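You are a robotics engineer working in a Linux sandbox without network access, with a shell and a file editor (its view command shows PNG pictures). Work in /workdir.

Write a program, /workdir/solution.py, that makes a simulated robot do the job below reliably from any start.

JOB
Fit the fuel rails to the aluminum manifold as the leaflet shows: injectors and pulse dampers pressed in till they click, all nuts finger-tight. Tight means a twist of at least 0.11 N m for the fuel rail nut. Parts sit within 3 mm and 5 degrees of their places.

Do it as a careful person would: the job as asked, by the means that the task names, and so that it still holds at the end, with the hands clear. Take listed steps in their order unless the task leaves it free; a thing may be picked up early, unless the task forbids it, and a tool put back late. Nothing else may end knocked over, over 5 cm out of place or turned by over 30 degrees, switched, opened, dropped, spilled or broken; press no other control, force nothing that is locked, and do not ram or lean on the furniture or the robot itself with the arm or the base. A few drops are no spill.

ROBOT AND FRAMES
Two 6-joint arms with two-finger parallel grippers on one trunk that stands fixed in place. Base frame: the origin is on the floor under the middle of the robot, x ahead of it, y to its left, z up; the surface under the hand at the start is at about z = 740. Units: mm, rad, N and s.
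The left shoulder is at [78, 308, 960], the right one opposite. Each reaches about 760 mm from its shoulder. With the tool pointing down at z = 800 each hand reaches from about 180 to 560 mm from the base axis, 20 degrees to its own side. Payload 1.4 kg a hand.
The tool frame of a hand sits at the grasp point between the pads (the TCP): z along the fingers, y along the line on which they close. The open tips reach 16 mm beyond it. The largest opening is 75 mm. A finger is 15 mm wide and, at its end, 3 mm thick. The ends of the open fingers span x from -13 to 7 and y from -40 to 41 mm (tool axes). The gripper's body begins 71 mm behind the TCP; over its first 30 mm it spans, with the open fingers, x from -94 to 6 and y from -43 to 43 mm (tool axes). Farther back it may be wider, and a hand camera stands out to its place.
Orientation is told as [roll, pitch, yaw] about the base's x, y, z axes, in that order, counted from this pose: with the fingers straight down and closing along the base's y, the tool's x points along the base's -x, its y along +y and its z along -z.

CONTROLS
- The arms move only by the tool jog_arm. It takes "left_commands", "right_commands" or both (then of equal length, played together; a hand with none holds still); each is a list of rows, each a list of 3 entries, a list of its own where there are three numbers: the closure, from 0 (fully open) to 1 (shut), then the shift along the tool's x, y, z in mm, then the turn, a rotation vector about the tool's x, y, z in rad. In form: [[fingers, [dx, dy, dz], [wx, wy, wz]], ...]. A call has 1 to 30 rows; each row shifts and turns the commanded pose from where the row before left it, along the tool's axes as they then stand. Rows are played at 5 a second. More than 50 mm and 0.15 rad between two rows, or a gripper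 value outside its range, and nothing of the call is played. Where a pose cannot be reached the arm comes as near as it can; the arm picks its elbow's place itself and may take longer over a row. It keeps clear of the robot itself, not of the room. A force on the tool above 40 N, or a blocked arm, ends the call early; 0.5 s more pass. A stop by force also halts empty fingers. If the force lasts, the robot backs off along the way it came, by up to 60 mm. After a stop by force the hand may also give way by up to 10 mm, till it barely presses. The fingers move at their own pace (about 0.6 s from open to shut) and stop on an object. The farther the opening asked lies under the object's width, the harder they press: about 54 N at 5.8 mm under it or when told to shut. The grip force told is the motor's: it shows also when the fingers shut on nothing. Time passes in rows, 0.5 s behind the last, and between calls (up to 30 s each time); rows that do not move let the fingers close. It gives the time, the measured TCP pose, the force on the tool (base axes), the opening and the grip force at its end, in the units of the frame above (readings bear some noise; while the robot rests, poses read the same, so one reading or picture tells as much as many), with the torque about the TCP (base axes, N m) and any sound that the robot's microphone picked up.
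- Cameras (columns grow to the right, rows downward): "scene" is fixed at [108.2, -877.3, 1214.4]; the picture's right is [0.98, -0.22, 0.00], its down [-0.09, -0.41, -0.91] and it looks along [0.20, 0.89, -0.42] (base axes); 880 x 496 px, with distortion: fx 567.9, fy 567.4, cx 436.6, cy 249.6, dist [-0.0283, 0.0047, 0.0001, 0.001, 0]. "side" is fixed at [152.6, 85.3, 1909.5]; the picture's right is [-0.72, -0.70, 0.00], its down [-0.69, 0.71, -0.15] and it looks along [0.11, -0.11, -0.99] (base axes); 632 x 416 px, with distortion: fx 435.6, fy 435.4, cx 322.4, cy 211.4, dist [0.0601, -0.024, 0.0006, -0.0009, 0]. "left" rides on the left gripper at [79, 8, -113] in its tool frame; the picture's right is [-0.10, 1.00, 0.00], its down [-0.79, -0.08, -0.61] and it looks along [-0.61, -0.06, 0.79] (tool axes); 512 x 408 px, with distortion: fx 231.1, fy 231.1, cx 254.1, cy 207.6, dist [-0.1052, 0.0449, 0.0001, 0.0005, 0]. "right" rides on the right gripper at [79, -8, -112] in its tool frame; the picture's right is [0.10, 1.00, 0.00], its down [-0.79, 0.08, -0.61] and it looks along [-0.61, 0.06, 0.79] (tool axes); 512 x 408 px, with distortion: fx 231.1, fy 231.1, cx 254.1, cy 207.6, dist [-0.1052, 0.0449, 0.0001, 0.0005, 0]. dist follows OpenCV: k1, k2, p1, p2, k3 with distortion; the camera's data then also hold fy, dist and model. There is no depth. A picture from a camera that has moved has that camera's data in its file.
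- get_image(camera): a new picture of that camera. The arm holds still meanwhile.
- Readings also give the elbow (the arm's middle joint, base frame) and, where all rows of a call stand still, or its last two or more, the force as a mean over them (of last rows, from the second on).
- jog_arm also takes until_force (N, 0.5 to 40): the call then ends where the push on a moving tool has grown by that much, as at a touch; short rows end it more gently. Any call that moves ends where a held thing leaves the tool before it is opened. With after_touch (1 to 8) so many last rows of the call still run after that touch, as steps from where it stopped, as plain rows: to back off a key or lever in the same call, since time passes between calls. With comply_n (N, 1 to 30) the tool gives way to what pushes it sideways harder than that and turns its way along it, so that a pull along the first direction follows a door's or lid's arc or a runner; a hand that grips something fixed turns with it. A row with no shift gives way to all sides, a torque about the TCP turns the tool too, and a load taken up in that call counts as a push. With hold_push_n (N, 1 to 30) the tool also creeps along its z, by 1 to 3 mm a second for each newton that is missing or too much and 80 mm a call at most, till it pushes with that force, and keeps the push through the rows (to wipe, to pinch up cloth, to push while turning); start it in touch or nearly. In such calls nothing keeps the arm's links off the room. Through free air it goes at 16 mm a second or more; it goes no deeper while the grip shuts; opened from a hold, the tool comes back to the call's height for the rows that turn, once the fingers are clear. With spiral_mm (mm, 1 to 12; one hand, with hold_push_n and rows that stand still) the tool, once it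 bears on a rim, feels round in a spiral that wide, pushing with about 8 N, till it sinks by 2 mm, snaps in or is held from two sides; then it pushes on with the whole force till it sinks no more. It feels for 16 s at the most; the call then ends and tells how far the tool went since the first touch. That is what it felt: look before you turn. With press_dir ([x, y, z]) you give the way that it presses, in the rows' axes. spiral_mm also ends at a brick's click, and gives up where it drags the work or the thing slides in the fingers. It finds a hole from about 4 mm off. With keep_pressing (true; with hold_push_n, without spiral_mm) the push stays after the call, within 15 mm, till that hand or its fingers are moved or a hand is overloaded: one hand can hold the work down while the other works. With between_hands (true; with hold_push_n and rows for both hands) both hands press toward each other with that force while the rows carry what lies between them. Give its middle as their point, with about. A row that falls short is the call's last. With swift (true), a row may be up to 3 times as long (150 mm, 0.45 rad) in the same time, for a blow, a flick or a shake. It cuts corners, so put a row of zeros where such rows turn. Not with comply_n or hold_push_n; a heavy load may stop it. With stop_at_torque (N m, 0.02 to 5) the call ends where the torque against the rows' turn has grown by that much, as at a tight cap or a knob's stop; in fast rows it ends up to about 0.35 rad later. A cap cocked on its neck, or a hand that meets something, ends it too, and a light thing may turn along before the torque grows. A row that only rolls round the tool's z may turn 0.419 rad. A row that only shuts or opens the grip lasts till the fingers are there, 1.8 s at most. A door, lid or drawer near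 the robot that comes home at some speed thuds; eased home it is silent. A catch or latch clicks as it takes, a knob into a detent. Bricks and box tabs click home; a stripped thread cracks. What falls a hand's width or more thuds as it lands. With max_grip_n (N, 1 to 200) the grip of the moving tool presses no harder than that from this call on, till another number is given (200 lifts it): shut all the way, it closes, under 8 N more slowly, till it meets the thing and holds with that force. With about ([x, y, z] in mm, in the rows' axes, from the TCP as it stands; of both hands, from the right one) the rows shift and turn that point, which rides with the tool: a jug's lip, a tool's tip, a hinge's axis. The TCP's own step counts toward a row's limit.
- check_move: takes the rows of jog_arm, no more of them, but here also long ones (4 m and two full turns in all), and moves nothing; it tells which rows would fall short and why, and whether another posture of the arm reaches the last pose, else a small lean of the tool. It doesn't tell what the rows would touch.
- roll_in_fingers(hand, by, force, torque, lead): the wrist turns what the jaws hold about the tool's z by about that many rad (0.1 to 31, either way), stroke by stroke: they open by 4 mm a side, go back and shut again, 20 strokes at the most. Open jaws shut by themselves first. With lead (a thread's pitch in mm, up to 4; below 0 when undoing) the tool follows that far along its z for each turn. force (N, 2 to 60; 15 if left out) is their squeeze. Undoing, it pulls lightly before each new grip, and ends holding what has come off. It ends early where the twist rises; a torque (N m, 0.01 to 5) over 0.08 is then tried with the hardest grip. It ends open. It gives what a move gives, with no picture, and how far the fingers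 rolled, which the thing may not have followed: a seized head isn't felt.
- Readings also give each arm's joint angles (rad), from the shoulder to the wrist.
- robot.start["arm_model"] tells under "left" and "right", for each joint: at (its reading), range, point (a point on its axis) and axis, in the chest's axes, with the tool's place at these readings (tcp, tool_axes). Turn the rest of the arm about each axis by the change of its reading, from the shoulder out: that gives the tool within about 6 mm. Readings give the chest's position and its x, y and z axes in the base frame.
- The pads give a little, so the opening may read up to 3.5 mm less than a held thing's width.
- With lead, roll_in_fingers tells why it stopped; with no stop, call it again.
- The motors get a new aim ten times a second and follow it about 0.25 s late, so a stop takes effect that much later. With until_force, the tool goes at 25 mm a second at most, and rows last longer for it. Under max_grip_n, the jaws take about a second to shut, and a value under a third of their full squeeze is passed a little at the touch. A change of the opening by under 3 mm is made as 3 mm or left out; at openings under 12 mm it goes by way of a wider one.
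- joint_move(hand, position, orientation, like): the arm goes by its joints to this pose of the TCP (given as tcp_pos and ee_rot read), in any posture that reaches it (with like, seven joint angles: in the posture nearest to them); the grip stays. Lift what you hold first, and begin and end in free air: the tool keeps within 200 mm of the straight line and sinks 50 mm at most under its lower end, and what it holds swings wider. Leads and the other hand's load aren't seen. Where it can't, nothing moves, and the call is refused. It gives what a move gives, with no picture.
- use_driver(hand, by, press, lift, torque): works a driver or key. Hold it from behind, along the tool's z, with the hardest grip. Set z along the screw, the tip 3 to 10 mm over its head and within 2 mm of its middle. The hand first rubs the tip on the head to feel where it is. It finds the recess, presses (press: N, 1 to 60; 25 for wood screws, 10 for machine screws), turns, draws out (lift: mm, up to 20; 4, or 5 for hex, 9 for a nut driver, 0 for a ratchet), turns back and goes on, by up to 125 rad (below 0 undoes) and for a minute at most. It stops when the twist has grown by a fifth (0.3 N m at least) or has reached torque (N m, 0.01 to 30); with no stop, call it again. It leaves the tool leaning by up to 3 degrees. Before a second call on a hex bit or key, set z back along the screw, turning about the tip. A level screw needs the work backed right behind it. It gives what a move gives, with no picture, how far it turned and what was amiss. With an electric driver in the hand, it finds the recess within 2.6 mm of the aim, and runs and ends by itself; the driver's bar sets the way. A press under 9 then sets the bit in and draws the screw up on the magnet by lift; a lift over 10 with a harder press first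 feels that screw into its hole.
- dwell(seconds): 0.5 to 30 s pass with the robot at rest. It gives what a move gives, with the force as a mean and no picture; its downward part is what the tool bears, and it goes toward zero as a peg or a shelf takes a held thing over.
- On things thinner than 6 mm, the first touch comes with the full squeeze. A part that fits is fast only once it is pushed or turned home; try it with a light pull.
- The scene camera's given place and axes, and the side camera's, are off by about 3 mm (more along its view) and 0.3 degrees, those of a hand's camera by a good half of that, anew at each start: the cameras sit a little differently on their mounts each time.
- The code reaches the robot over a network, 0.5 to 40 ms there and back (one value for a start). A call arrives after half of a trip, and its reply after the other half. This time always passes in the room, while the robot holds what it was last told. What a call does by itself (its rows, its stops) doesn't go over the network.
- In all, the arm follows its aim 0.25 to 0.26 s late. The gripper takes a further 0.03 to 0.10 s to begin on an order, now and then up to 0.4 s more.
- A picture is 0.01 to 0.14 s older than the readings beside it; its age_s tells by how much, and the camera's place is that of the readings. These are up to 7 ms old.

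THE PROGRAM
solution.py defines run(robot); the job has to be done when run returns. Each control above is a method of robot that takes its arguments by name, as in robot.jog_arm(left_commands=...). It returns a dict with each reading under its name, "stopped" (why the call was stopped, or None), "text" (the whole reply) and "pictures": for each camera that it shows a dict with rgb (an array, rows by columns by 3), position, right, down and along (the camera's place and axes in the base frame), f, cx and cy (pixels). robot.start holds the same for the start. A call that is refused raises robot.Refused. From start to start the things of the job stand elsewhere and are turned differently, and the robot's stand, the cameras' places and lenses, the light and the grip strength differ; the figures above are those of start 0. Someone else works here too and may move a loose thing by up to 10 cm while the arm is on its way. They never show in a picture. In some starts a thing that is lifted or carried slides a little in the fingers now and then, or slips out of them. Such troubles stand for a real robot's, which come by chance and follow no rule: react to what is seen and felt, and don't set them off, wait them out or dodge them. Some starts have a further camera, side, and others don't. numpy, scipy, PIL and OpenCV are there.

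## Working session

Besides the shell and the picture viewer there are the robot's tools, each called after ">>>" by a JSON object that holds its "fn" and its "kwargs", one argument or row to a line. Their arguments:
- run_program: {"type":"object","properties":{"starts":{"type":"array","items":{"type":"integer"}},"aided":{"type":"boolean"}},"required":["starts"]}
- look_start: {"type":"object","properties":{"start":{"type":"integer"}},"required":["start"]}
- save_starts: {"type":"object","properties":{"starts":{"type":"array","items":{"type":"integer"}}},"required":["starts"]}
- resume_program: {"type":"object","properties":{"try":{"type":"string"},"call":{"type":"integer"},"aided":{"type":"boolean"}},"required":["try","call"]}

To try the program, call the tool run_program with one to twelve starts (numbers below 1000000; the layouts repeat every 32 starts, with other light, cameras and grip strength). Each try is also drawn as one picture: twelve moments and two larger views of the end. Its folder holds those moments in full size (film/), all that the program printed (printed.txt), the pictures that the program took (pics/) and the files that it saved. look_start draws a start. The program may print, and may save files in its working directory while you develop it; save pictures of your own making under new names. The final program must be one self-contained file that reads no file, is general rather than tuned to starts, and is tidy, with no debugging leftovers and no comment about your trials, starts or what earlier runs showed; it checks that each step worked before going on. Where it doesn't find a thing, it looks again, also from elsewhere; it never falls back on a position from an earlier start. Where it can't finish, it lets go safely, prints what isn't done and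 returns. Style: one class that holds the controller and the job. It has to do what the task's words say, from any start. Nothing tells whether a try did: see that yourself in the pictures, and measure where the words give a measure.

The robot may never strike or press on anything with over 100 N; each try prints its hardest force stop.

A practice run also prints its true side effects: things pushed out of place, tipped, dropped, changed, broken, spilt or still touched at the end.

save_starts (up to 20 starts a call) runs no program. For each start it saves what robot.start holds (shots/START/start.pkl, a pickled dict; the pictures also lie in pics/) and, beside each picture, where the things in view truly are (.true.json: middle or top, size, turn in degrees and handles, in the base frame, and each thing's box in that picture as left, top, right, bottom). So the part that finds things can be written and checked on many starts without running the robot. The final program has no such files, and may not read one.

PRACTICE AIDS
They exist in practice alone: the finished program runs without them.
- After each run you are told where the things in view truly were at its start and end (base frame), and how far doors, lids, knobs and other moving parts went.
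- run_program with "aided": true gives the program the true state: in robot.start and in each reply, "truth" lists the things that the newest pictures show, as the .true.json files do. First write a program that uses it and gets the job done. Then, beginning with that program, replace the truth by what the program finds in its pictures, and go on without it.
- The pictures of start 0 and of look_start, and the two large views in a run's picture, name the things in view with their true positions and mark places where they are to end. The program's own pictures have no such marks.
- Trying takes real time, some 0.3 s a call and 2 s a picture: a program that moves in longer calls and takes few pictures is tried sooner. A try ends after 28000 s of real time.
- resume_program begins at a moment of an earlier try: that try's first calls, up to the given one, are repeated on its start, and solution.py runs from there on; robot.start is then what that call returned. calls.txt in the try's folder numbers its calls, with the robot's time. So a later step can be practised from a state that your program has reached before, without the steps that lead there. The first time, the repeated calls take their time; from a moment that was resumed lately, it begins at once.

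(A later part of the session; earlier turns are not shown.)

```bash
cd /workdir && cat src/h_hand.py
```

```text
    # ----- Handling -----

    def stations(self, part):
        """The sites where a part can be set down to be taken anew."""
        kind, scene = part.kind, self.scene(without=[part])
        cells = np.array([(x, y, BENCH + 10.0) for x in range(230, 620, 15) for y in range(-540, 541, 15)])
        room = clearance(cells, scene, 90) - kind.shape.radius
        out = np.linalg.norm(cells[:, None, :2] - [shoulder(side)[:2] for side in SIDES.values()], axis=2)
        merit = np.minimum(room, 45) / 15 - np.abs(out.min(1) - 350) / 80 + 1.5 * (out.max(1) < 560)
        merit = np.where(room > 16, merit, -np.inf)
        sites = []
        for _ in range(3 if kind.name == "rail" else 9):
            if np.isinf(merit.max()):
                break
            spot = cells[merit.argmax()]
            merit[np.linalg.norm(cells - spot, axis=1) < 75] = -np.inf
            for rest, toll in zip(kind.rests, kind.tolls):
                T = resting(kind, rest, BENCH)
                T = shift(*-apply(T, kind.shape.middle)[:2], 0) @ T
                sites += [site(shift(*spot[:2], 0) @ yaw @ T, toll=toll)
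                          for yaw in SPINS[:1 if kind.round and abs(rest[2]) > 0.9 else None:2]]
        for T in self.sockets(kind) if kind.name == "injector" else ():
            if clearance(apply(T, [(0, 0, 30)]), scene, 30)[0] > 10:
                sites += [site(T @ yaw, COLLAR, 1.0, RACK) for yaw in SPINS[::2]]
        return sites

    def depth_of(self, part):
        """How far a loose part has to be lifted to be out of the hole that it stands in."""
        point = apply(part.pose, part.kind.shape.corners)
        point = point[point[:, 2].argmin()]
        return max(max(self.levels_at(point, 0)) - point[2], 0.0)

    def plan(self, part, seat, arm=None, makeshift=False):
        """The cost and the holds that bring a part to a seat, from where it lies or from the hand of an arm."""
        sites = [site(part.pose, self.depth_of(part), shunned=part.shunned),
                 site(self.manifold @ seat.place, seat.depth, anchor=seat, shunned=seat.shunned)]
        scene, more, held = self.scene(without=[part]), [], None
        if arm:
            held = int(arm is self.arms[1])
            more = [Record(tools=[arm.grasp], widths=[arm.opening], demerits=[0.0], plays=[min(PLAY, WIDEST - arm.opening)])]
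        elif makeshift:
            more = makeshift_grasps(self.arms, part, sites[0].depth, scene, self.random)
        cost, holds = plan_moves(self.arms, part.kind, sites, scene, more, held)
        if cost > (5 if arm else 9):
            cost, holds = plan_moves(self.arms, part.kind, sites + self.stations(part), scene, more, held)
        return cost, holds

    def confirm(self, part, view):
        """Refines a resting part's pose from a near picture, and gives the small move that it made."""
        kind, T, scene = part.kind, part.pose, self.scene(without=[part])
        found = fit([view], kind.shape, T, resting_prior(T), scene, (10, 7, 5, 3, 2, 2), most=300)
        merit = found.score * paint_shown(view, kind, found.pose, scene)[1]
        old, new = apply(T, kind.shape.middle), apply(found.pose, kind.shape.middle)
        log("   confirm", kind.name, round(merit, 2), round(found.score, 2), new - old)
        DEBUG.append((view, kind, found))
        if merit < 0.33 and not (self.doubt(part, view) and part.kind is kind and
                                 clearance(apply(part.pose, kind.spots), [(kind.shape, found.pose)]).max() < 1):
            raise Mishap("the part isn't where it was")
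        twist = swing(T[:3, 2], found.pose[:3, 2]) if kind.round else found.pose @ inverse(T)
        yaw = 0 if kind.round and abs(T[2, 2]) > 0.9 else turn_of(twist)[2]
        move = shift(new - old) @ turn(yaw * Z, old)
        part.pose = move @ T
        return move

    def measure_grasp(self, arm, view, doubt=1.0):
        """Finds how the held part sits in the fingers; gives whether it is seen there."""
        kind, tool = arm.held.kind, view.pose @ inverse(true_mount(arm))
        T = tool @ inverse(arm.grasp if doubt > 1 else arm.first_grasp)
        spread = np.array([2.5 * doubt, 0.7, 2.5 * doubt, 0.03, 0.1 * doubt, 0.03])
        prior = stiffness(spread[:3], spread[3:], tool[:3, :3])
        own = T[:3, 2] if kind.name == "injector" else T[:3, 0] * (kind.name == "rail")
        turns = np.linalg.inv(prior[3:, 3:]) + np.outer(own, own) * (0.1 * doubt) ** 2
        prior[3:, 3:] = np.linalg.inv(turns)
        prior, best = pivoted(prior, tool[:3, 3] - T[:3, 3]), None
        for attempt in range(8):
            step = self.random.normal(0, 1.5 * spread) * (attempt > 0)
            guess = tool @ shift(step[:3]) @ turn(step[3:]) @ inverse(arm.grasp)
            found = fit([view], kind.shape, guess, prior, self.scene(), (8, 5, 3, 2, 2), mean=T, most=300)
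            best = found if best is None or found.score > best.score else best
            if best.score > 0.55:
                break
        change = inverse(arm.grasp) @ inverse(best.pose) @ tool
        log("   grasp", attempt, round(best.score, 2), round(best.count), change[:3, 3], turn_of(change) * 57)
        DEBUG.append((view, kind, best))
        seen = best.score > 0.3 or best.score > 0.15 and np.linalg.norm(difference(best.pose, T) * [1, 1, 1, 30, 30, 30]) < 2
        if seen:
            arm.grasp = inverse(best.pose) @ tool
            if np.linalg.norm(difference(best.pose, T) * [1, 1, 1, 50, 50, 50]) > 3:
                arm.first_grasp = arm.grasp
        return seen

    def face(self, hold):
        """Brings the open hand before a part that it is to take, and gives the picture from there."""
        hold.arm.closure = 1 - (hold.width + hold.play) / WIDEST
        self.go(hold.arm, readings_for(hold.arm, hold.pose @ hold.grasp @ shift(0, 0, -STAND_OFF)))
        return self.look(hold.arm)

    def close_on(self, part, hold, target):
        """Comes in to the target and shuts the fingers on the part."""
        arm = hold.arm
        arm.way_out = lambda: self.let_go(hold)
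        self.glide(arm, target @ shift(0, 0, -0.8 * STAND_OFF), target @ shift(0, 0, -16))
        self.settle(arm, target, -8 * target[:3, 2], 1.1)
        miss = (inverse(target) @ self.tool(arm))[:3, 3]
        self.grip(arm, 0, max_grip_n=200)
        log("   shut", round(arm.opening, 1), round(hold.width, 1), miss)
        if not -5 < arm.opening - hold.width < 2.5:
            part.worth = 0.1
            raise Mishap("the fingers didn't meet the part as they should")
        arm.held, arm.grasp = part, hold.grasp @ shift(miss[0], 0, miss[2])

    def take(self, part, hold):
        """Picks a part up as planned."""
        arm, target = hold.arm, hold.pose @ hold.grasp
        part.shunned.append((arm, target))
        view = self.face(hold)
        if shown(view, apply(part.pose, part.kind.spots), self.scene(without=[part])).mean() > 0.2:
            target = self.confirm(part, view) @ target
        self.close_on(part, hold, target)
        arm.source, arm.taken_at, arm.first_grasp, arm.tries, arm.way_out = hold, self.tool(arm), arm.grasp, 0, None
        self.glide(arm, shift(0, 0, hold.site.depth + HOVER) @ self.tool(arm))
        self.measure_grasp(arm, self.look(arm))

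    def doubt(self, part, view):
        """Gives whether a picture shows a listed part anew; if it doesn't, the part has to be looked for."""
        part.worth = 0.1
        self.notice(view)
        shown_anew = part.worth > 0.1
        if not shown_anew and self.listed(part) and not self.inspect(part):
            self.leads.append(apply(part.pose, part.kind.shape.middle))
        return shown_anew

    def let_go(self, hold):
        """Opens the fingers and draws them back."""
        arm, tool = hold.arm, self.tool(hold.arm)
        if arm.held:
            arm.held.pose, arm.held = tool @ inverse(arm.grasp), None
        arm.way_out = None
        self.grip(arm, hold.width + hold.play)
        self.glide(arm, tool @ shift(0, 0, -STAND_OFF))

    def put_back(self, arm):
        """Returns the held part to where it was taken."""
        part, hold = arm.held, arm.source
        self.go(arm, readings_for(arm, shift(0, 0, hold.site.depth + HOVER) @ arm.taken_at))
        self.settle(arm, shift(0, 0, hold.site.depth + 3) @ arm.taken_at, 6 * Z)
        self.glide(arm, arm.taken_at, speed=0.15)
        self.let_go(hold)
        self.doubt(part, self.look(arm))

    def lose(self, arm):
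        """Notes that the held part has fallen, and where to look for it."""
        part, arm.held = arm.held, None
        if part.seat is None:
            self.leads.append(apply(self.tool(arm) @ inverse(arm.grasp), part.kind.shape.middle))
            self.forget(part)

    def anchor_seen(self, view, anchor):
        """How the picture shows the manifold or the board that a site belongs to moved from its listed pose."""
        if anchor is None:
            return np.eye(4)
        shape, T = next(((board.shape, T) for board, T in self.boards if board is anchor), (MANIFOLD, self.manifold))
        scene = [thing for thing in self.scene() if thing[0] is not shape] + self.loads()
        tilt = 0.01 if shape is MANIFOLD else 0.003
        found = fit([view], shape, T, stiffness([4, 4, 2], [tilt, tilt, 0.01]), scene, (8, 5, 3, 2, 2), most=900)
        if found.score < 0.45:
            wider = fit([view], shape, T, stiffness([15, 15, 2], [tilt, tilt, 0.06]), scene, (24, 16, 10, 6, 4, 3, 2, 2))
            found = max(found, wider, key=lambda found: found.score)
        log("   anchor", round(found.score, 2), round(found.count), difference(found.pose, T) * [1, 1, 1, 57, 57, 57])
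        DEBUG.append((view, Record(shape=shape, name="anchor"), found))
        if found.score < (0.35 if shape is MANIFOLD else 0.2):
            if found.count < 25:
                return np.eye(4)
            self.remedy = self.seek_manifold if shape is MANIFOLD else self.survey
            raise Mishap("the place for the part isn't where it was")
        if found.score > 0.45 and np.linalg.norm(difference(found.pose, T) * [1, 1, 0, 0, 0, 120]) > 6:
            if shape is MANIFOLD:
                self.move_manifold(found.pose)
            self.boards = [(board, levelled(found.pose) if board is anchor else U) for board, U in self.boards]
            raise Mishap("the place for the part has moved")
        return found.pose @ inverse(T)

    def sight(self, hold):
        """Measures the held part and its site in one picture; gives the pose that the part is to take."""
        arm = hold.arm
        view = self.look(arm)
        move = self.anchor_seen(view, hold.site.anchor)
        if not (self.measure_grasp(arm, view) or self.measure_grasp(arm, view, 2.5)):
            raise Mishap("the part isn't seen in the fingers")
        return move @ hold.pose

    def offset(self, arm, place):
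        """How far the held part's foot stands from a place."""
        return (self.tool(arm) @ inverse(arm.grasp) - place)[:3, 3]

    def rise(self, arm, place, height):
        """Lifts the hand straight up till its part would be so high over a place."""
        self.glide(arm, shift(0, 0, max(height - self.offset(arm, place)[2], 1)) @ self.tool(arm))

    def hover(self, hold):
        """Carries the held part to just above its site, and gives the pose that it is to take there."""
        arm, height = hold.arm, hold.site.depth + HOVER
        self.go(arm, readings_for(arm, shift(0, 0, height) @ hold.pose @ arm.grasp))
        place = self.sight(hold)
        arm.way_out = lambda: self.rise(arm, place, height)
        return place

    def wriggle(self, arm, goal, down, aside):
        """Bears down on the held part and urges it round in a circle, so that its chamfers can guide it.

        A rail is also rocked about the line of its tabs.
        """
        foot, ways = inverse(arm.grasp)[:3, 3], np.vstack([np.zeros(3), SPINS[::3, :3, 0], SPINS[:6:3, :3, 0], np.zeros((2, 3))])
        rock = 0.05 * ways[:, 1] * (arm.held.kind.name == "rail")
        goals = [goal @ inverse(arm.grasp) @ turn(angle * X, np.array([0, -24, 29.6])) @ arm.grasp for angle in rock]
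        self.bear(arm, goals, aside * ways - down * Z, foot)

    def enter_mouth(self, arm, place, aim, depth):
        """Tries to let the held part down into the mouth of its site; gives whether it went in."""
        inside = depth - (6.5 if arm.held.kind.name == "rail" else 5)
        self.glide(arm, shift(0, 0, inside - 3) @ aim, speed=0.1)
        log("   feel", self.offset(arm, place) - depth * Z, arm.force)
        if inside - 0.5 < self.offset(arm, place)[2] < depth - 1.5:
            self.glide(arm, shift(0, 0, inside - 6.5) @ aim, speed=0.1)
            log("      deeper", self.offset(arm, place) - depth * Z, arm.force)
        for aside in (2.5, 4.0) if arm.held.kind.name != "injector" else ():
            if self.offset(arm, place)[2] > inside - 0.5 and np.hypot(*self.offset(arm, place)[:2]) < 4:
                self.wriggle(arm, shift(0, 0, depth - 3) @ aim, 5, aside)
                log("      wriggle", self.offset(arm, place) - depth * Z, arm.force)
        off = self.offset(arm, place)
        return off[2] < inside and np.hypot(*off[:2]) < 6

    def pecks(self, arm, place):
        """Shifts from a place at which to try one after another."""
        ahead = unit((place[:3, 3] - (place @ arm.grasp @ arm.mount)[:3, 3]) * [1, 1, 0])
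        return [shift(along * ahead + across * np.cross(Z, ahead)) for along, across in PECKS]

    def lower(self, hold, place, bottom=-1.5):
        """Feels the held part into the mouth of its site, here and there, and lets it down as far as it goes freely."""
        arm, depth = hold.arm, hold.site.depth
        for peck in self.pecks(arm, place) if depth else ():
            aim = peck @ place @ arm.grasp
            aim = self.settle(arm, shift(0, 0, depth + 3) @ aim, 6 * Z, 0.7, inverse(arm.grasp)[:3, 3]) @ aim
            if self.enter_mouth(arm, place, aim, depth):
                break
            self.rise(arm, place, depth + 7)
        else:
            if depth:
                raise Mishap("the part doesn't go in")
        here = self.tool(arm) if depth else place @ arm.grasp
        for height in (24, 11, bottom) if depth > 30 else (bottom,):
            self.glide(arm, shift(0, 0, height + (place @ arm.grasp - here)[2, 3]) @ here, speed=0.15)
            if self.offset(arm, place)[2] > height + 4:
                break
        log("   down", difference(self.tool(arm) @ inverse(arm.grasp), place) * [1, 1, 1, 57, 57, 57], arm.force)

    def press(self, arm, place, most):
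        """Pushes the held part down, harder and harder till it clicks, and eases off; gives how high it stayed."""
        here, foot, clicks = self.tool(arm), inverse(arm.grasp)[:3, 3], self.clicks
        for low in np.arange(0, most, 8.0):
            self.bear(arm, [here] * 4, np.outer(low + np.array([3, 6, 8, 8]), -Z), foot)
            height = self.offset(arm, place)[2]
< truncated lines 264-312 >
...orce)
        raise Mishap("the rail doesn't sit on the injectors")

    def start_nut(self, hold):
        """Sets a nut on the tip of its stud and turns it till the thread has caught it."""
        arm, place = hold.arm, self.manifold @ hold.site.anchor.place
        start, width, _ = self.stroke_of(arm, place, arm.grasp, self.scene())
        if width < 0.5:
            raise Mishap("the nut can't be turned in this grasp")
        hold.pose = place @ spin(2, start)
        place = self.hover(hold)
        for peck in self.pecks(arm, place):
            aim = peck @ place @ arm.grasp
            aim = self.settle(arm, shift(0, 0, 4) @ aim, 6 * Z, 0.7, inverse(arm.grasp)[:3, 3]) @ aim
            self.glide(arm, shift(0, 0, -3) @ aim, speed=0.1)
            self.glide(arm, *[place @ spin(2, -yaw) @ arm.grasp for yaw in np.linspace(0, width, 8)[1:]], speed=0.6, push=4.0)
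            if self.holds_fast(arm):
                return False
            self.rise(arm, place, 9)
            self.glide(arm, *[shift(0, 0, 9) @ place @ spin(2, -yaw) @ arm.grasp for yaw in np.linspace(width, 0, 8)], speed=1.0)
        raise Mishap("the nut doesn't catch on its stud")

    def press_damper(self, hold):
        """Feels a damper into its port and presses it in."""
        place, clicks = self.hover(hold), self.clicks
        self.lower(hold, place)
        if self.clicks == clicks:
            self.click_in(hold.arm, place)
        return True

    def install(self, hold):
        """Puts the held part into its seat; each way of doing so gives whether the seat is then done."""
        arm, part, seat = hold.arm, hold.arm.held, hold.site.anchor
        seat.shunned.append((arm, hold.pose @ arm.grasp))
        seat.done = {"injector": self.stand_injector, "spacer": self.slip_spacer_on, "rail": self.seat_rail,
                     "nut": self.start_nut, "damper": self.press_damper}[part.kind.name](hold)
        part.pose, part.seat, seat.part, seat.shunned, arm.held = self.manifold @ seat.place, seat, part, [], None
        self.let_go(hold)

    def leave(self, hold):
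        """Sets the held part down at a station."""
        part, place = hold.arm.held, self.hover(hold)
        self.lower(hold, place)
        self.let_go(hold)
        part.pose, part.shunned = place, []

    def vacate(self, seat):
        """Notes that a part has left its seat, and where to look for it."""
        self.forget(seat.part)
        self.leads.append(seat.part.pose[:3, 3])
        seat.part, seat.shunned = None, []

    # ----- Aligning and pressing the injectors -----

    def sight_injector(self, seat):
        """Looks down on an injector that stands in its bore, and gives by how much its connector is turned."""
        part, place = seat.part, self.manifold @ seat.place
        view = self.look_at(part, apply(place, (6, 0, 45)), (140, 190),
                            lambda ways: 5 * np.abs(ways @ self.manifold[:3, 0]) + 2 * (1 - ways[:, 2]),
                            sorted(self.arms, key=lambda arm: np.linalg.norm(arm.tool[:3, 3] - place[:3, 3])))
        if not view:
            raise Mishap("the injector can't be seen from above")
        place, scene = self.anchor_seen(view, seat) @ place, self.scene(without=[part])
        found = max((fit([view], part.kind.shape, place @ shift(0, 0, 2) @ spin(2, yaw), stiffness([0.8, 0.8, 1.5], [0.04, 0.04, 0.3]),
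                         scene, (6, 4, 3, 2, 2), most=400) for yaw in np.linspace(-0.6, 0.6, 7)), key=lambda found: found.score)
        error = heading((inverse(place) @ found.pose)[:3, 0])
        log("   injector", round(found.score, 2), difference(found.pose, place) * [1, 1, 1, 57, 57, 57], unit(view.pose[:3, 3] - place[:3, 3] - 45 * Z))
        DEBUG.append((view, part.kind, found))
        if found.score * paint_shown(view, part.kind, found.pose, scene)[1] < 0.15:
            self.vacate(seat)
            raise Mishap("the injector isn't in its bore")
        return error

    def press_injector(self, seat):
        """Takes a standing injector anew, turns its connector the right way and presses it in."""
        error, part, place = self.sight_injector(seat), seat.part, self.manifold @ seat.place
        part.pose = place @ shift(0, 0, 2) @ spin(2, error)
        sites = [site(part.pose), site(place, anchor=seat, shunned=seat.shunned, width=ACROSS_PLUG)]
        holds = plan_moves(self.arms, part.kind, sites, self.scene(without=[part]))[1]
        if not holds:
            part.seat, seat.part = None, None
            raise Mishap("the injector can't be pressed as it stands")
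        hold, arm = holds[0], holds[0].arm
        log("PRESS", tell(hold))
        seat.shunned.append((arm, place @ hold.grasp))
        move = self.anchor_seen(self.face(hold), seat)
        self.close_on(part, hold, move @ hold.pose @ hold.grasp)
        for _ in range(3):
            here = self.tool(arm)
            error = heading((inverse(move @ place) @ here @ inverse(arm.grasp))[:3, 0])
            log("   yaw", np.degrees(error).round(1))
            if abs(error) > 0.012:
                self.glide(arm, *[turn(-share * error * Z, apply(here @ inverse(arm.grasp), 0 * Z)) @ here for share in (0.5, 1)])
        self.click_in(arm, move @ place)
        part.pose, seat.done, arm.held = place, True, None
        self.let_go(hold)

    # ----- Tightening -----

    def stroke_of(self, arm, place, grasp, scene):
        """The widest turn of the hand about a nut's axis: the heading that it starts from, its width and its strain."""
        yaws = np.radians(np.arange(0, 360, 5))
        angles = readings_for(arm, np.array([shift(0, 0, up) @ place for up in (0, 25)])[:, None] @ spin(2, yaws) @ grasp)
        free = (slack(arm, angles) > 0.035).all(0) & (angles[0, :, 2] > -1.05)
        if free.any():
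            free[free] = room_for(arm, angles[0, free], scene, NUT_GAP, horizon=4) > 1
        runs = [list(rows) for able, rows in itertools.groupby(range(144), lambda k: free[k % 72]) if able]
        rows = np.array(max(runs, key=len, default=[0]))
        steps = min(len(rows) - 1, 36)
        steps -= steps % 12 if steps >= 12 else 0
        strains = np.convolve(np.nan_to_num(strain(arm, angles[0, rows % 72])), np.ones(steps + 1) / (steps + 1), "valid")
        return np.radians(5 * rows[strains.argmin() + steps]), np.radians(5 * steps), strains.min()

    def plan_strokes(self, seat):
        """The best way to turn the nut of a seat."""
        place = self.manifold @ shift(*seat.place[:2, 3], TAB_TOP)
        scene, ways = self.scene(without=[seat.part]), []
        for arm, grasp in itertools.product(self.arms, TURNING_GRASPS):
            start, width, demerit = self.stroke_of(arm, place, grasp, scene)
            demerit += 0.5 * np.arccos(-grasp[2, 2]) + sum(np.exp(-((grasp - T)[:3, :3] ** 2).sum() / 0.05)
                                                           for other, T in seat.shunned if other is arm)
            if width > 0.6:
                ways.append((demerit + 3 / width, Record(arm=arm, grasp=grasp, start=start, width=width)))
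        if not ways:
            raise Mishap("no hand can turn the nut")
        return min(ways, key=lambda way: way[0])[1]

    def sight_nut(self, arm, seat):
        """The pose of a nut on its stud as the hand's camera sees it, in the manifold's axes' heading."""
        nut, view = seat.part, self.look(arm)
        move = self.anchor_seen(view, seat)
        scene, fits = self.scene(without=[nut]), []
        for height in np.linspace(TAB_TOP, seat.place[2, 3], 4):
            T = move @ self.manifold @ shift(*seat.place[:2, 3], height)
            fits.append(fit([view], ROUND_NUT, T, stiffness([0.8, 0.8, 3], 0.01), scene, (4, 3, 2, 2), most=200))
        found = max(fits, key=lambda found: found.score)
        spots = apply(found.pose, nut.kind.spots)
        spots = spots[shown(view, spots, scene)]
        brass = showing(view, "brass", project(view, spots[None])).mean() if len(spots) > 8 else 1.0
        height = apply(inverse(move @ self.manifold), found.pose[:3, 3])[2]
        log("   nut", round(found.score, 2), round(brass, 2), round(height - TAB_TOP, 1))
        DEBUG.append((view, Record(shape=ROUND_NUT, name="nut"), found))
        if brass < 0.3:
            self.vacate(seat)
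            raise Mishap("the nut isn't on its stud")
        nut.pose = self.manifold @ shift(*seat.place[:2, 3], np.clip(height, TAB_TOP, seat.place[2, 3]))
        return move @ nut.pose

    def tighten(self, seat):
        """Runs a nut down its stud, stroke by stroke, till it is so tight that the fingers ride up its corners."""
        way = self.plan_strokes(seat)
        arm, end, firm = way.arm, way.start - way.width, 0
        log("STROKES", arm.name, np.degrees([way.start, way.width, np.arcsin(way.grasp[2, 0])]))
        seat.shunned.append((arm, way.grasp))
        place, turned = seat.part.pose, np.inf

        def at(yaw, up=0.0):
            return shift(0, 0, up) @ place @ spin(2, yaw) @ way.grasp

        def back_off():
            self.grip(arm, NUT_GAP, max_grip_n=200)
            self.glide(arm, shift(0, 0, 22) @ self.tool(arm))

        arm.closure = 1 - NUT_GAP / WIDEST
        self.go(arm, readings_for(arm, at(way.start, 22)))
        arm.way_out = back_off
        for stroke in range(int(70 / max(way.width, 1.0))):
            if turned > 8:
                place, turned = self.sight_nut(arm, seat), 0.0
            left = (seat.part.pose[2, 3] - BENCH - TAB_TOP) - turned * PITCH / (2 * np.pi)
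            miss = (at(way.start) - self.tool(arm))[:3, 3]
            if np.linalg.norm(miss) > 1.8:
                self.settle(arm, at(way.start), 4 * Z, 1.2)
            self.grip(arm, 0, max_grip_n=NUT_GRIP)
            if not 10 < arm.opening < 15.8:
                raise Mishap("the fingers didn't meet the nut as they should")
            openings, drop = [arm.opening], min(way.width * PITCH / (2 * np.pi), max(left, 0))
            yaws = np.linspace(way.start, end, int(np.ceil(way.width / 0.36)) + 1)
            for leg in [yaws[1:]] if left > 1.3 else yaws[1:, None]:
                self.glide(arm, *[at(yaw, -drop * (way.start - yaw) / way.width) for yaw in leg], speed=0.8,
                           push=3.0 * (left > 6.5))
                openings.append(arm.opening)
                if left <= 1.3 and arm.opening > min(openings) + 0.55:
                    firm += 1
                    break
            log("   stroke", stroke, round(left, 1), miss, np.array(openings), arm.moment[2])
            if firm == 2:
                break
            self.grip(arm, NUT_GAP)
            place, turned = shift(0, 0, -drop) @ place, turned + way.width
            self.glide(arm, *[at(yaw) for yaw in yaws[yaws > leg[-1]][::-1]], speed=1.0)
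            self.learn_lag(arm, readings_for(arm, at(way.start - 0.2)))
        arm.way_out = None
        back_off()
        self.sight_nut(arm, seat)
        if firm < 2 or seat.part.pose[2, 3] - BENCH - TAB_TOP > 2:
            raise Mishap("the nut isn't tight")
        seat.done = True

    # ----- The steps of the leaflet -----

    def fetch(self, kind, seat):
        """Picks up the part that is best brought to a seat."""
        if self.leads or not self.loose(kind):
            self.search(kind)
        for part in self.loose(kind):
            if part.worth < (0.45 if kind.paint == "brass" else 0.15) and not part.seen_from.any():
                self.inspect(part)
        for makeshift in (False, True, True):
            plans = [(self.plan(part, seat, makeshift=makeshift), part) for part in self.loose(kind)]
            plans = [(cost + 3 * len(part.shunned), holds, part) for (cost, holds), part in plans if holds]
            if plans:
                cost, holds, part = min(plans, key=lambda plan: plan[0])
                log("PLAN", kind.name, np.array([plan[0] for plan in plans]), " | ".join(map(tell, holds)))
                if len(part.shunned) >= 4:
                    self.forget(part)
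                    raise Mishap("the part can't be picked up")
                return self.take(part, holds[0])
        for part in self.loose(kind):
            self.inspect(part)
        self.search(kind)
        raise Mishap("no part is within reach")

    def deliver(self, arm, seat):
        """Brings the held part to its seat, or to the next station on its way there."""
        cost, holds = self.plan(arm.held, seat, arm)
        log("PLAN", round(cost, 1), " | ".join(map(tell, holds)))
        arm.tries += 1
        if not holds or arm.tries > 3:
            self.put_back(arm)
        elif len(holds) == 1:
            self.install(holds[0])
        else:
            self.leave(holds[0])

    def fill(self, kind, seat):
        """Works at a seat till it is done, going on from wherever a mishap leaves things."""
        for _ in range(24):
            if self.reply["clock"] > PATIENCE:
                raise Mishap("time is up")
            arm = next((arm for arm in self.arms if arm.held), None)
            if self.remedy:
                self.remedy = None if self.attempt(self.remedy) else self.remedy
            elif arm:
                self.attempt(self.deliver, arm, seat)
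            elif seat.part:
                self.attempt(self.tighten if kind.name == "nut" else self.press_injector, seat)
            else:
                self.attempt(self.fetch, kind, seat)
            if seat.done:
                log("DONE", kind.name)
                return
        raise Mishap(self.trouble)

    def get_bearings(self):
        """Finds the manifold, learns the arms' errors by it, and finds all else on the bench."""
        views = self.fixed_views(fresh=False)
        for arm in self.arms:
            self.fit_mount(arm)
        if not self.find_manifold(views):
            self.seek_manifold()
        self.fixtures = [(wedge(420), self.manifold @ shift(140, 0, 0))]
        for arm in self.arms:
            views += self.calibrate(arm)[::2]
            if len(arm.sightings) < 4:
                raise Mishap("the manifold isn't seen from the hands")
        self.find_leaflet(views)
        self.survey()

    def assemble(self):
        self.get_bearings()
        HOOK[0](self, "bearings")
        for name, row in self.seats.items():
            for seat in row:
                self.fill(self.kinds[name], seat)
            HOOK[0](self, name)

    def run(self):
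        """Does the job as far as it can be done, and ends with the hands empty and clear."""
        if not self.attempt(self.assemble):
            left = {name: sum(not seat.done for seat in row) for name, row in self.seats.items()}
            print(f"Not done ({self.trouble}):", ", ".join(f"{count} x {name}" for name, count in left.items() if count))
        for arm in self.arms:
            if arm.held:
                self.attempt(self.put_back, arm)
            self.attempt(self.park, arm)


def run(robot):
    Job(robot).run()
```

```bash
cd /workdir && cat src/g_job.py
```

```text
# ---------------------------------------------------------------------------
# The controller and the job
# ---------------------------------------------------------------------------

SAFE_HEIGHT = 105.0
PATIENCE = 6000.0  # seconds after which the job is given up
PECKS = [(0, 0), (1.6, 0), (-1.6, 0), (0, 1.4), (0, -1.4), (3, 0), (-3, 0)]  # along and across the line of sight
NUT_GAP = 28.0   # the opening of the fingers as they swing back round a nut
NUT_GRIP = 32.0  # with this squeeze the fingers ride up a nut's corners at about 0.3 N m
GAZE = unit([-0.33, 0.0, 0.94])
FINEST = np.array([0.0004, 0.0005, 0.0006, 0.001, 0.0015, 0.004])


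def in_reach_steps(start, poses):
    """The poses, with others put between wherever a step is too long for one row."""
    steps = [start]
    for T in poses:
        last, step = steps[-1], difference(T, steps[-1])
        count = int(max(np.linalg.norm(step[:3]) / 49, np.linalg.norm(step[3:]) / 0.148)) + 1
        steps += [nudged(last, step * k / count) for k in range(1, count + 1)]
    return steps[1:]


class Mishap(Exception):
    """A step that didn't go as planned."""


class Job:
    """Drives both arms and does the steps of the leaflet."""

    def __init__(self, robot):
        self.robot = robot
        self.random = np.random.default_rng(0)
        self.arms = [Record(name=name, side=side, mount=usual_mount(side), errors=USUAL_ERRORS.copy(),
                            expected=USUAL_ERRORS.copy(), mount_spread=ARM_SPREAD[24:], sightings=[], closure=0.0,
                            droop=np.zeros(6), friction=DEAD_BAND.copy(), held=None, tries=0, way_out=None,
                            doubt=45.0)
                     for name, side in SIDES.items()]
        self.kinds = part_kinds()
        self.seats = seats()
        self.manifold = None
        self.fixtures = []
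        self.boards = []
        self.parts = []
        self.leads = []
        self.clicks = 0
        self.trouble = None
        self.remedy = None
        self.read(robot.start)
        for arm in self.arms:
            arm.command = arm.tool
            arm.bias = view_of(robot.start["pictures"][arm.name]).pose[:3, 3] - (arm.tool @ arm.mount)[:3, 3]

    # ----- Moving -----

    def read(self, reply):
        self.reply = reply
        self.clicks += any(word in reply["text"].partition("heard:")[2] for word in ("snap", "click"))
        for arm in self.arms:
            if arm.name + "_tcp_pos" in reply:
                axes = Rotation.from_euler("xyz", reply[arm.name + "_ee_rot"]).as_matrix()
                arm.tool = pose(axes, reply[arm.name + "_tcp_pos"]) @ FINGERS_DOWN
                arm.angles = backward(arm.side, arm.tool)
                arm.force = np.array(reply[arm.name + "_force"])
                arm.moment = np.array(reply[arm.name + "_moment"])
                arm.opening = reply[arm.name + "_gripper_width"]

    def pull(self, arm):
        return np.nan_to_num(np.tanh((backward(arm.side, arm.command) - arm.angles) / 0.002))

    def posture(self, arm):
        return true_frames(arm, arm.angles, self.pull(arm))

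    def tool(self, arm):
        return self.posture(arm)[6]

    def play(self, arm, commands, **options):
        """Plays commanded poses as rows."""
        for first in range(0, len(commands), 30):
            rows = []
            for T in commands[first:first + 30]:
                step = inverse(arm.command) @ T
                move, twist = step[:3, 3].round(1), turn_of(step).round(4)
                rows.append([arm.closure, move.tolist(), twist.tolist()])
                arm.command = arm.command @ shift(move) @ turn(twist)
            self.read(self.robot.jog_arm(**{arm.name + "_commands": rows}, **options))
            stopped = self.reply["stopped"] or "out of reach" in self.reply["text"] and "out of reach"
            if stopped:
                self.anchor(arm)
                if arm.held and "left the tool" in stopped:
                    self.lose(arm)
                raise Mishap(stopped)

    def anchor(self, arm):
        """Makes the commanded pose known again."""
        T = arm.tool
        try:
            self.read(self.robot.joint_move(hand=arm.name, position=T[:3, 3].tolist(), orientation=Rotation.from_matrix(
                (T @ FINGERS_DOWN)[:3, :3]).as_euler("xyz").tolist()))
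        except self.robot.Refused:
            self.read(self.robot.dwell(seconds=0.5))
        arm.command = T

    def follow(self, arm, path, speed=1.0, rest=1, push=0.0, **options):
        """Runs along joint readings with eased ends, leading the joints by their friction and their delay.

        With push, the tool bears down on what it touches with that force.
        """
        path = np.vstack([arm.angles, path])
        effort = np.maximum(np.linalg.norm(np.diff(forward(arm.side, path)[:, :3, 3], axis=0), axis=1) / 44,
                            np.linalg.norm(np.diff(path, axis=0), axis=1) / 0.15)
        along = np.r_[0, np.cumsum(effort + 1e-9)]
        count = int(along[-1] / speed) + 1
        while True:
            pace = np.minimum(np.minimum(np.arange(1, count + 1), np.arange(count, 0, -1)), 3.0)
            share = np.r_[0, np.cumsum(pace) / pace.sum(), np.ones(rest)]
            angles = np.stack([np.interp(share * along[-1], along, column) for column in path.T], 1)
            steps, ways = np.diff(angles, axis=0), [np.zeros(6)]
            for step in steps:
                ways.append(np.where(np.abs(step) > 1e-4, np.sign(step), ways[-1]))
            chain = frames(arm.side, angles[1:])
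            lead = joint_lag(arm, angles[1:], np.array(ways[1:]), torques(chain, chain[:, 6, :3, 3], -push * Z))
            ahead = np.vstack([steps[1:], np.zeros(6)])
            lead += 5 * JOINT_DELAY * np.sign(steps) * np.minimum(np.abs(steps), np.abs(ahead)) * (steps * ahead > 0)
            commands = forward(arm.side, angles[1:] + lead)
            if len(in_reach_steps(commands[0], commands[1:])) < len(commands):
                break
            count += 1 + count // 12
        arm.ways = ways[-1]
        self.play(arm, in_reach_steps(arm.command, commands), **options)

    def learn_lag(self, arm, before):
        """After a move through free air, takes what the joints trail by as their droop and friction."""
        trail = np.nan_to_num(backward(arm.side, arm.command) - arm.angles)
        miss = np.clip(trail - joint_lag(arm, arm.angles, arm.ways), -0.008, 0.008)
        miss *= (arm.angles - before) * arm.ways > 0.0015
        arm.droop = arm.droop + 0.15 * miss
        arm.friction = np.clip(arm.friction + 0.07 * arm.ways * miss, 0.3 * DEAD_BAND, 2 * DEAD_BAND)

    def readings_along(self, arm, targets):
        """Joint readings along straight lines from the tool's true pose through the targets."""
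        poses = [self.tool(arm)]
        for target in targets:
            start, step = poses[-1], difference(target, poses[-1])
            count = int(np.linalg.norm(step[:3]) / 8 + np.linalg.norm(step[3:]) / 0.05) + 1
            poses += [nudged(start, step * k / count) for k in range(1, count + 1)]
        angles = readings_for(arm, np.array(poses))
        still = np.abs(angles - angles[0]).max(0) < FINEST
        return np.where(still, arm.angles, arm.angles + angles[1:] - angles[0]
                        + arm.errors[18:24] * (self.pull(arm) - np.sign(angles[-1] - angles[-2])))

    def glide(self, arm, *targets, speed=0.3, rest=1, **options):
        """Moves the tool along straight lines through these poses."""
        path = self.readings_along(arm, targets)
        if (slack(arm, path) < -0.025).any():
            raise Mishap("out of reach")
        self.follow(arm, path, speed, rest, **options)

    def settle(self, arm, target, back, tolerance=0.7, point=(0, 0, 0), tries=3):
        """Comes to a pose through free air from a step back, again and again till a point of the tool is near enough.

        Gives the shift by which the aim has to be led there.
        """
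        aim = np.zeros(3)
        for attempt in range(tries):
            self.glide(arm, shift(aim + back) @ target, shift(aim) @ target)
            self.learn_lag(arm, readings_for(arm, shift(aim + back) @ target))
            miss = apply(target, point) - apply(self.tool(arm), point)
            if np.linalg.norm(miss - 0.7 * unit(back) * (unit(back) @ miss)) < tolerance * (1 + 0.15 * attempt):
                break
            aim = np.clip(aim + 0.45 * miss, -3, 3)
        log("      settle", attempt + 1, miss)
        return shift(aim)

    def bear(self, arm, goals, forces, point=(0, 0, 0), **options):
        """Row by row, commands the tool to stand at the goals and push with the forces at one of its points."""
        angles = readings_for(arm, np.array(goals))
        chain = frames(arm.side, angles)
        load = torques(chain, chain[:, 6, :3] @ np.r_[point, 1], np.array(forces, float)[:, None])
        commands = forward(arm.side, angles + arm.errors[12:18] * load + joint_lag(arm, angles, 0.0, load))
        self.play(arm, in_reach_steps(arm.command, commands), **options)

    def grip(self, arm, opening, **options):
        arm.closure = float(np.clip(1 - opening / WIDEST, 0, 1))
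        self.play(arm, [arm.command] * 2, **options)

    def scene(self, arm=None, without=()):
        """All that stands about, for an arm that has to keep clear of it."""
        things = [(TRUNK, np.eye(4)), *self.fixtures] + [(MANIFOLD, self.manifold)] * (self.manifold is not None)
        things += [(board.shape, T) for board, T in self.boards]
        things += [(part.kind.shape, part.pose) for part in self.parts
                   if not any(part is other for other in (*without, *(a.held for a in self.arms)))]
        return things + (self.shapes_of(self.other(arm)) if arm else [])

    def other(self, arm):
        return self.arms[arm is self.arms[0]]

    def shapes_of(self, arm):
        chain = self.posture(arm)
        return hand_scene(chain[6], arm.opening) + [(shape, chain[k]) for k, shape in LINK_SHAPES]

    def room(self, arm, angles, scene):
        """The least clearance of an arm, with what it holds, in each of these postures."""
        load = np.zeros((0, 4))
        if arm.held:
            balls = arm.held.kind.balls
            load = np.c_[apply(inverse(arm.grasp), balls[:, :3]), balls[:, 3]]
        return room_for(arm, angles, scene, max(arm.opening, WIDEST * (1 - arm.closure)), load)

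    def route(self, arm, goal, care):
        """A path of joint readings to the goal that keeps clear of everything, or None; care scales the margins."""
        scene, start = self.scene(arm), arm.angles
        wanted = min(care * (arm.doubt + 10), 28)
        ends = np.minimum(self.room(arm, np.array([start, goal]), scene) - 1, wanted)
        points = forward(arm.side, np.array([start, goal]))[:, :3, 3]

        def leg(a, b):
            return np.linspace(a, b, int(np.abs((b - a) * [500, 500, 400, 240, 180, 100]).sum() / 22) + 2)[1:]

        def clear(a, b):
            path = leg(a, b)
            spots = forward(arm.side, path)[:, :3, 3]
            apart = np.linalg.norm(spots[:, None] - points, axis=2)
            apart = care * (apart + 60 * np.linalg.norm(path[:, None] - [start, goal], axis=2))
            high = spots[:, 2] >= np.minimum((points[:, 2] - 12 + 0.5 * apart).min(1), BENCH + SAFE_HEIGHT)
            return high.all() and (self.room(arm, path, scene) >= np.minimum((ends + 0.12 * apart).min(1), wanted)).all()

        def lifted(angles):
            T = forward(arm.side, angles)
            inward = unit((shoulder(arm.side) - T[:3, 3]) * [1, 1, 0]) * np.sign(angles[1])
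            tries = backward(arm.side, np.array([shift(up * Z + back * inward) @ T for up in (70, 150) for back in (0, 50)]))
            return list(tries[slack(arm, tries) > 0])

        nodes = [start, goal, *lifted(start), *lifted(goal)]
        known = {}
        for _ in range(3):
            apart = np.linalg.norm((np.array(nodes)[:, None] - nodes) * [2, 2, 2, 1, 1, 1], axis=2) + 0.3
            while True:
                for (i, j), free in known.items():
                    apart[i, j] = apart[j, i] = apart[i, j] if free else 0
                before = dijkstra(apart, indices=1, return_predecessors=True)[1]
                if before[0] < 0:
                    break
                order = [0]
                while order[-1] != 1:
                    order.append(before[order[-1]])
                for i, j in zip(order, order[1:]):
                    if not known.setdefault((i, j), (i, j) in known or clear(nodes[i], nodes[j])):
                        break
                else:
                    return np.vstack([leg(nodes[i], nodes[j]) for i, j in zip(order, order[1:])])
            for low, high, spread, count in ((-0.1, 1.1, 0.35, 5), (0, 0, 0.15, 2), (1, 1, 0.15, 2)):
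                tries = start + self.random.uniform(low, high, (60, 1)) * (goal - start)
                tries += spread * self.random.normal(-np.eye(6)[1], 1, (60, 6))
                tries = tries[slack(arm, tries) > 0]
                if len(tries):
                    nodes += list(tries[np.argsort(-self.room(arm, tries, scene), kind="stable")[:count]])
        return None

    def travel(self, arm, goal):
        """Goes to joint readings through free air."""
        if slack(arm, goal) < -0.05:
            raise Mishap("out of reach")
        path = next((path for path in (self.route(arm, goal, care) for care in (1, 0.5, 0.2)) if path is not None), None)
        if path is None:
            log("no route", arm.name, arm.angles, goal, self.room(arm, np.array([arm.angles, goal]), self.scene(arm)))
            raise Mishap("no clear way")
        self.follow(arm, path, rest=2)
        self.learn_lag(arm, path[max(len(path) - 4, 0)])

    def park(self, arm):
        goal = np.array([0.9 * arm.side, -0.1, 0.35, -0.5, 0, 0])
        if np.abs(arm.angles - goal).max() > 0.1:
            self.travel(arm, goal)

    def go(self, arm, goal):
        """Travels to joint readings, with the other arm out of the way."""
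        self.park(self.other(arm))
        self.travel(arm, goal)

    def attempt(self, step, *arguments):
        """Does a step and gives whether it worked; after a mishap the hands back off from their work."""
        try:
            step(*arguments)
            return True
        except (Mishap, self.robot.Refused) as mishap:
            log("MISHAP", step.__name__, mishap)
            self.trouble = mishap
        for arm in self.arms:
            way_out, arm.way_out = arm.way_out, None
            if way_out:
                self.attempt(way_out)
        return False

    # ----- Looking -----

    def look(self, arm):
        """A picture from the hand, placed by what is known of the arm's errors."""
        for _ in range(4):
            view = view_of(self.robot.get_image(camera=arm.name)["pictures"][arm.name])
            drift = view.pose[:3, 3] - (arm.tool @ usual_mount(arm.side))[:3, 3] - arm.bias
< truncated lines 304-334 >
...=True):
        """Pictures from the cameras that stand in the room."""
        pictures = {name: picture for name, picture in self.robot.start["pictures"].items() if name not in SIDES}
        if fresh:
            pictures = {name: self.robot.get_image(camera=name)["pictures"][name] for name in pictures}
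        views = [view_of(picture) for picture in pictures.values()]
        for view in views:
            view.wood = wood_tint(view)
        return views

    def find_manifold(self, views):
        """Seeks the manifold all over these pictures; gives whether it was found."""
        prior = stiffness([20, 20, 0.1], [1e-3, 1e-3, 0.1])
        scene = [thing for arm in self.arms for thing in self.shapes_of(arm)] * (self.manifold is not None)
        best = max((fit([view], MANIFOLD, spot_manifold(view), prior, scene, (4, 3, 2, 2)) for view in views),
                   key=lambda found: found.score)
        log("manifold", best.scores, best.pose[:3, 3], heading(best.pose[:3, 0]))
        if best.score > 0.3:
            self.move_manifold(best.pose)
        return best.score > 0.3

    def move_manifold(self, T):
        """Lists the manifold, with all that is fitted to it, at a new pose."""
        for part in self.parts:
            if part.seat:
                part.pose = levelled(T) @ inverse(self.manifold) @ part.pose
        self.manifold = levelled(T)

    def seek_manifold(self):
        """Looks for the manifold with the arms out of the way, then from the hands."""
        for arm in self.arms:
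            self.attempt(self.park, arm)
        if self.find_manifold(self.fixed_views()):
            return
        for arm in self.arms:
            self.go(arm, backward(arm.side, tool_at((380, 80 * arm.side, BENCH + 230), -0.3 * arm.side, 0.1)))
            if self.find_manifold([self.look(arm)]):
                return
            self.park(arm)
        raise Mishap("the manifold isn't seen")

    def fit_mount(self, arm):
        """Finds how the camera sits on its mount from the open fingertips in its picture."""
        view = view_of(self.robot.start["pictures"][arm.name])
        view.pose, view.size = arm.mount, np.array([view.size[0], 262])
        tips = body([solid("robot", apply(T, s.corners)) for shape, T in hand_scene(np.eye(4), arm.opening)[1:]
                     for s in shape.solids])
        prior = pivoted(np.diag(ARM_SPREAD[24:] ** -2.0), arm.mount[:3, 3])
        found = fit([view], tips, np.eye(4), prior, [(PALM, np.eye(4))], reaches=(5, 4, 3, 2, 2))
        log("mount", found.score, difference(inverse(found.pose) @ arm.mount, arm.mount))
        if found.score > 0.4:
            arm.mount = inverse(found.pose) @ arm.mount
            arm.mount_spread = np.r_[0.3, 0.2, 0.3, 0.002, 0.002, 0.002]

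    def sight_manifold(self, view):
        """Fits the manifold in a hand's picture and adds that to the arm's sightings."""
        arm, best = view.arm, None
        for attempt in range(12 if arm.doubt > 10 else 2):
            guess = nudged(self.manifold, np.r_[self.random.normal(0, arm.doubt / 3 * (attempt > 0), 3), 0, 0, 0])
            found = fit([view], MANIFOLD, guess, stiffness(arm.doubt, arm.doubt / 500), most=400,
                        reaches=(20, 14, 10, 8, 5, 3) if arm.doubt > 10 or attempt else (6, 4))
            found = fit([view], MANIFOLD, found.pose, stiffness(20, 0.1), reaches=(3, 2, 2), most=1000)
            best = found if best is None or found.score > best.score else best
            if best.score > 0.55:
                break
        log("sight", arm.name, attempt, round(best.score, 2), round(best.count), difference(best.pose, self.manifold) * [1, 1, 1, 57, 57, 57])
        if best.score < 0.45 or best.count < 80:
            return False
        spread = np.linalg.inv(best.seen + stiffness(20, 0.1)) + np.linalg.inv(stiffness(0.3, 0.001))
        arm.sightings.append(Record(angles=view.angles, pull=view.pull, seen=inverse(view.pose) @ best.pose,
                                    root=np.linalg.cholesky(np.linalg.inv(spread)).T))
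        misses = refine_arm(arm, self.manifold, (0.01, 0.01, 1e-4))
        arm.doubt = max(3.0, 45 / len(arm.sightings) ** 1.3)
        log("   misses", misses)
        return True

    def calibrate(self, arm, count=10):
        """Learns the arm's errors from pictures of the manifold, taken in postures as unlike as can be."""
        taken, views = [], []
        for attempt in range(2 * count):
            if len(arm.sightings) >= count:
                break
            reach = (290, 340) if len(arm.sightings) < 2 else (200, 300)
            options = np.vstack([self.viewpoints(arm, apply(self.manifold, (0, y * arm.side, PORT_TOP + 1)), reach, 150)
                                 for y in (-20, 30, 80)])
            if not len(options):
                continue
            weights = np.array([3, 1.5, 1.5, 1.2, 1.2, 0.5])
            novelty = np.linalg.norm((options[:, None] - np.reshape(taken, (-1, 6))) * weights, axis=2).min(1, initial=9)
            goal = options[np.argmax(novelty - 0.2 * np.abs(options - arm.angles).max(1))]
            taken.append(goal)
            if self.attempt(self.go, arm, goal):
                views.append(self.look(arm))
                self.sight_manifold(views[-1])
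        return [self.placed(view) for view in views]

    def find_leaflet(self, views):
        """Finds the standing leaflet by the foot of its sheet, and keeps the room behind it."""
        ys = np.linspace(-204, 204, 28)
        paper = [(3, y, 14) for y in ys] + [(3 + 0.58 * up, y, 14 + up) for y in (-205, 205) for up in (5, 10, 15, 20)]
        bench = [(-12, y, 0) for y in ys] + [(3 + 0.58 * up, y, 14 + up) for y in (-218, 218) for up in (0, 3, 6, 9)]
        mark, T = climb(contrast(views, "paper", paper, bench), self.manifold[None] @ shift(220, 0, 0), (45, 110, 0.1),
                        2500, (1, 0.15, 0.08, 0.04, 0.02))
        log("leaflet", mark, T[:2, 3], heading(T[:3, 0]))
        if mark > 0.12:
            self.fixtures = [(wedge(218), T)]

    def sweep(self, cells, enough):
        """Yields pictures from the hands till all but enough of these points of the bench have been in plain sight."""
        cells = cells[clearance(cells, self.scene()) > 0]
        for arm in self.arms:
            mine, left = cells[:, 1] * arm.side >= 0, np.ones(len(cells), bool)
            while (mine & left).sum() > enough:
                todo = cells[mine & left]
                aims = todo[self.random.integers(len(todo), size=10)]
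                options = np.vstack([self.viewpoints(arm, aim, (220, 330), 120) for aim in aims])
                if not len(options):
                    break
                gains = well_placed(true_frames(arm, options)[:, 6] @ arm.mount, todo).sum(1)
                gains = gains / (1 + 0.25 * np.abs(options - arm.angles).max(1))
                if gains.max() < 1 or not self.attempt(self.go, arm, options[gains.argmax()]):
                    break
                view = self.look(arm)
                seen = well_placed(view.pose, cells) & shown(view, cells, self.scene())
                log("sweep", arm.name, len(todo), round(gains.max()), (seen & mine & left).sum())
                yield view
                if not (seen & mine & left).any():
                    break
                left &= ~seen
            cells = cells[left]
            self.attempt(self.park, arm)

    def levels_at(self, point, doubt=10.0):
        """The heights of the surfaces on which something may rest near a point."""
        for board, T in self.boards:
            within = (board.half - np.abs(apply(inverse(T), point)[:2])).min()
            if within > -doubt:
                return [BENCH + board.height] + [BENCH] * int(within < doubt)
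        return [BENCH]

    def sockets(self, kind):
        """The poses in which a part of this kind stands in a hole of a board."""
        sunk = {"injector": (RACK, 7.6, COLLAR), "spacer": (TRAY, 8.7, 14.0), "damper": (TRAY, 5.5, 9.9)}
        return [T @ shift(x, y, board.height - sunk[kind.name][2]) for board, T in self.boards for x, y, r in board.holes
                if kind.name in sunk and board is sunk[kind.name][0] and r == sunk[kind.name][1]]

    def identify(self, view, patch, paint, known=()):
        """The fit of a resting part of this paint that best explains a patch, or None."""
        tries = list(known)
        for kind in self.kinds.values():
            if kind.paint == paint and patch.area < 9 * kind.area:
                rests = [resting(kind, rest, level) for rest in kind.rests for level in self.levels_at(patch.spot, 20)]
                if kind.name == "spacer" and BENCH + TRAY.height in self.levels_at(patch.spot, 20):
                    rests += [shift(0, 0, BENCH + TRAY.height - sunk) for sunk in (7, 14)]
                tries += [(kind, T) for T in guesses(view, kind, patch, rests)]
                for socket in self.sockets(kind):
                    if np.linalg.norm(project(view, apply(socket, kind.spots.mean(0))) - patch.middle) < 14 * patch.scale:
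                        tries += [(kind, T) for T in guesses(view, kind, patch, [socket], 2)]
        return best_rest(view, patch, tries, self.scene(without=self.loose()))

    def notice(self, view, reach=380.0):
        """Adds the parts that a picture shows newly or better than before, and forgets those that it shows gone."""
        mask_known(view, self.scene(without=self.loose()) + self.loads())
        near = np.array([shift(x, y, 0) for x in (-5, 0, 5) for y in (-5, 0, 5)])
        for part in self.loose():
            spots = apply(part.pose, part.kind.spots)
            if well_placed(view.pose, spots).all() and shown(view, spots, self.scene(without=[part]) + self.loads()).all():
                if showing(view, part.kind.paint, project(view, apply_all(near, spots))).mean(1).max() < 0.25:
                    log("gone", part.kind.name, part.pose[:3, 3])
                    self.forget(part)
                    self.leads.append(spots.mean(0))
        for kind in (self.kinds[name] for name in ("rail", "injector", "nut", "spacer")):
            for patch in patches(view, kind, reach):
                there = [part for part in self.loose() if kind.paint in ("black", part.kind.paint)
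                         and touches(view, part, patch)]
                if len(there) > 1 or there and (there[0].kind.paint != kind.paint or there[0].worth > 0.6 * patch.scale):
                    continue
                found = self.identify(view, patch, kind.paint, [(part.kind, part.pose) for part in there])
                if found and found.merit > (0.35 if kind.paint == "black" else 0.1) and on_bench(found.pose[:3, 3], 22):
                    self.enter(found, found.merit * found.visible * patch.scale, there)

    def enter(self, found, worth, same):
        """Lists a newly fitted part, unless a better sighting claims its patch or its room."""
        spots = apply(found.pose, found.kind.spots)
        same = same + [part for part in self.loose() if part.kind.paint == found.kind.paint
                       and (clearance(spots, [(part.kind.shape, part.pose)]) < 1).mean() > 0.1]
        if all(worth > part.worth for part in same):
            part = same[0] if same else Record(seat=None, shunned=[], seen_from=0 * Z)
            self.parts = [other for other in self.parts if not any(other is old for old in same)] + [part]
            part.kind, part.pose, part.merit, part.worth = found.kind, found.pose, found.merit * found.visible, worth

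    def loads(self):
        """What the hands hold, as part of a scene."""
        return [(arm.held.kind.shape, self.tool(arm) @ inverse(arm.grasp)) for arm in self.arms if arm.held]

    def look_at(self, part, point, distances, demerit, arms):
        """A near picture of a part by the first of these arms that can take it, from the way with the least demerit."""
        for arm in arms:
            options = self.viewpoints(arm, point, distances, 1200, [part], 45)
            if not arm.held and len(options):
                ways = unit((true_frames(arm, options)[:, 6] @ arm.mount)[:, :3, 3] - point)
                if self.attempt(self.go, arm, options[np.argmin(demerit(ways) + 0.4 * np.abs(options - arm.angles).max(1))]):
                    return self.look(arm)
        return None

    def inspect(self, part):
        """Takes a close look at a loose part from a new side; gives whether it is still listed."""
        middle = apply(part.pose, part.kind.shape.middle)
        view = self.look_at(part, middle, (210, 260) if part.kind.name == "rail" else (150, 200),
                            lambda ways: 6 * np.abs(ways[:, 2] - 0.78) + 2 * np.maximum(ways @ part.seen_from - 0.5, 0),
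                            sorted(self.arms, key=lambda arm: -arm.side * middle[1]))
        if view:
            part.worth, part.seen_from = min(part.worth, 0.15), unit(view.pose[:3, 3] - middle)
            self.notice(view)
        if part.worth <= 0.15:
            self.forget(part)
        return self.listed(part)

    def survey(self):
        """Finds the boards and the loose parts."""
        views = list(self.sweep(bench_cells(), 12))
        boards = [(board, find_board(views, board, self.manifold)) for board in (RACK, TRAY)]
        self.boards = [(board, T) for board, T in boards if T is not None]
        while views:
            self.notice(views.pop())
        for part in sorted(self.loose(), key=lambda part: part.pose[1, 3]):
            if part.merit < 0.45 and self.listed(part):
                self.inspect(part)
        self.leads = []
        log("PARTS", *[f"\n  {p.kind.name} {apply(p.pose, p.kind.shape.middle).round()} up {p.pose[2, 2]:.1f} m {p.merit:.2f} w {p.worth:.2f}" for p in self.parts])

    def search(self, kind):
        """Looks for the missing parts of a kind: round the places where things were lost, else all over the bench."""
        cells, leads, self.leads = bench_cells(), self.leads, []
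        regions = [cells[np.linalg.norm(cells[:, :2] - lead[:2], axis=1) < reach] for lead in leads for reach in (50, 140)]
        wanted = sum(seat.part is None for seat in self.seats[kind.name]) if leads else len(self.loose(kind)) + 1
        for region in regions or [cells]:
            if len(self.loose(kind)) < wanted:
                for view in self.sweep(region, len(region) // 150):
                    self.notice(view)
                    if len(self.loose(kind)) >= wanted:
                        break
        self.leads = []

    def listed(self, part):
        return any(part is other for other in self.parts)

    def forget(self, part):
        self.parts = [other for other in self.parts if other is not part]

    def loose(self, kind=None):
        return [part for part in self.parts if part.seat is None and (kind is None or part.kind is kind)
                and not any(part is arm.held for arm in self.arms)]
```

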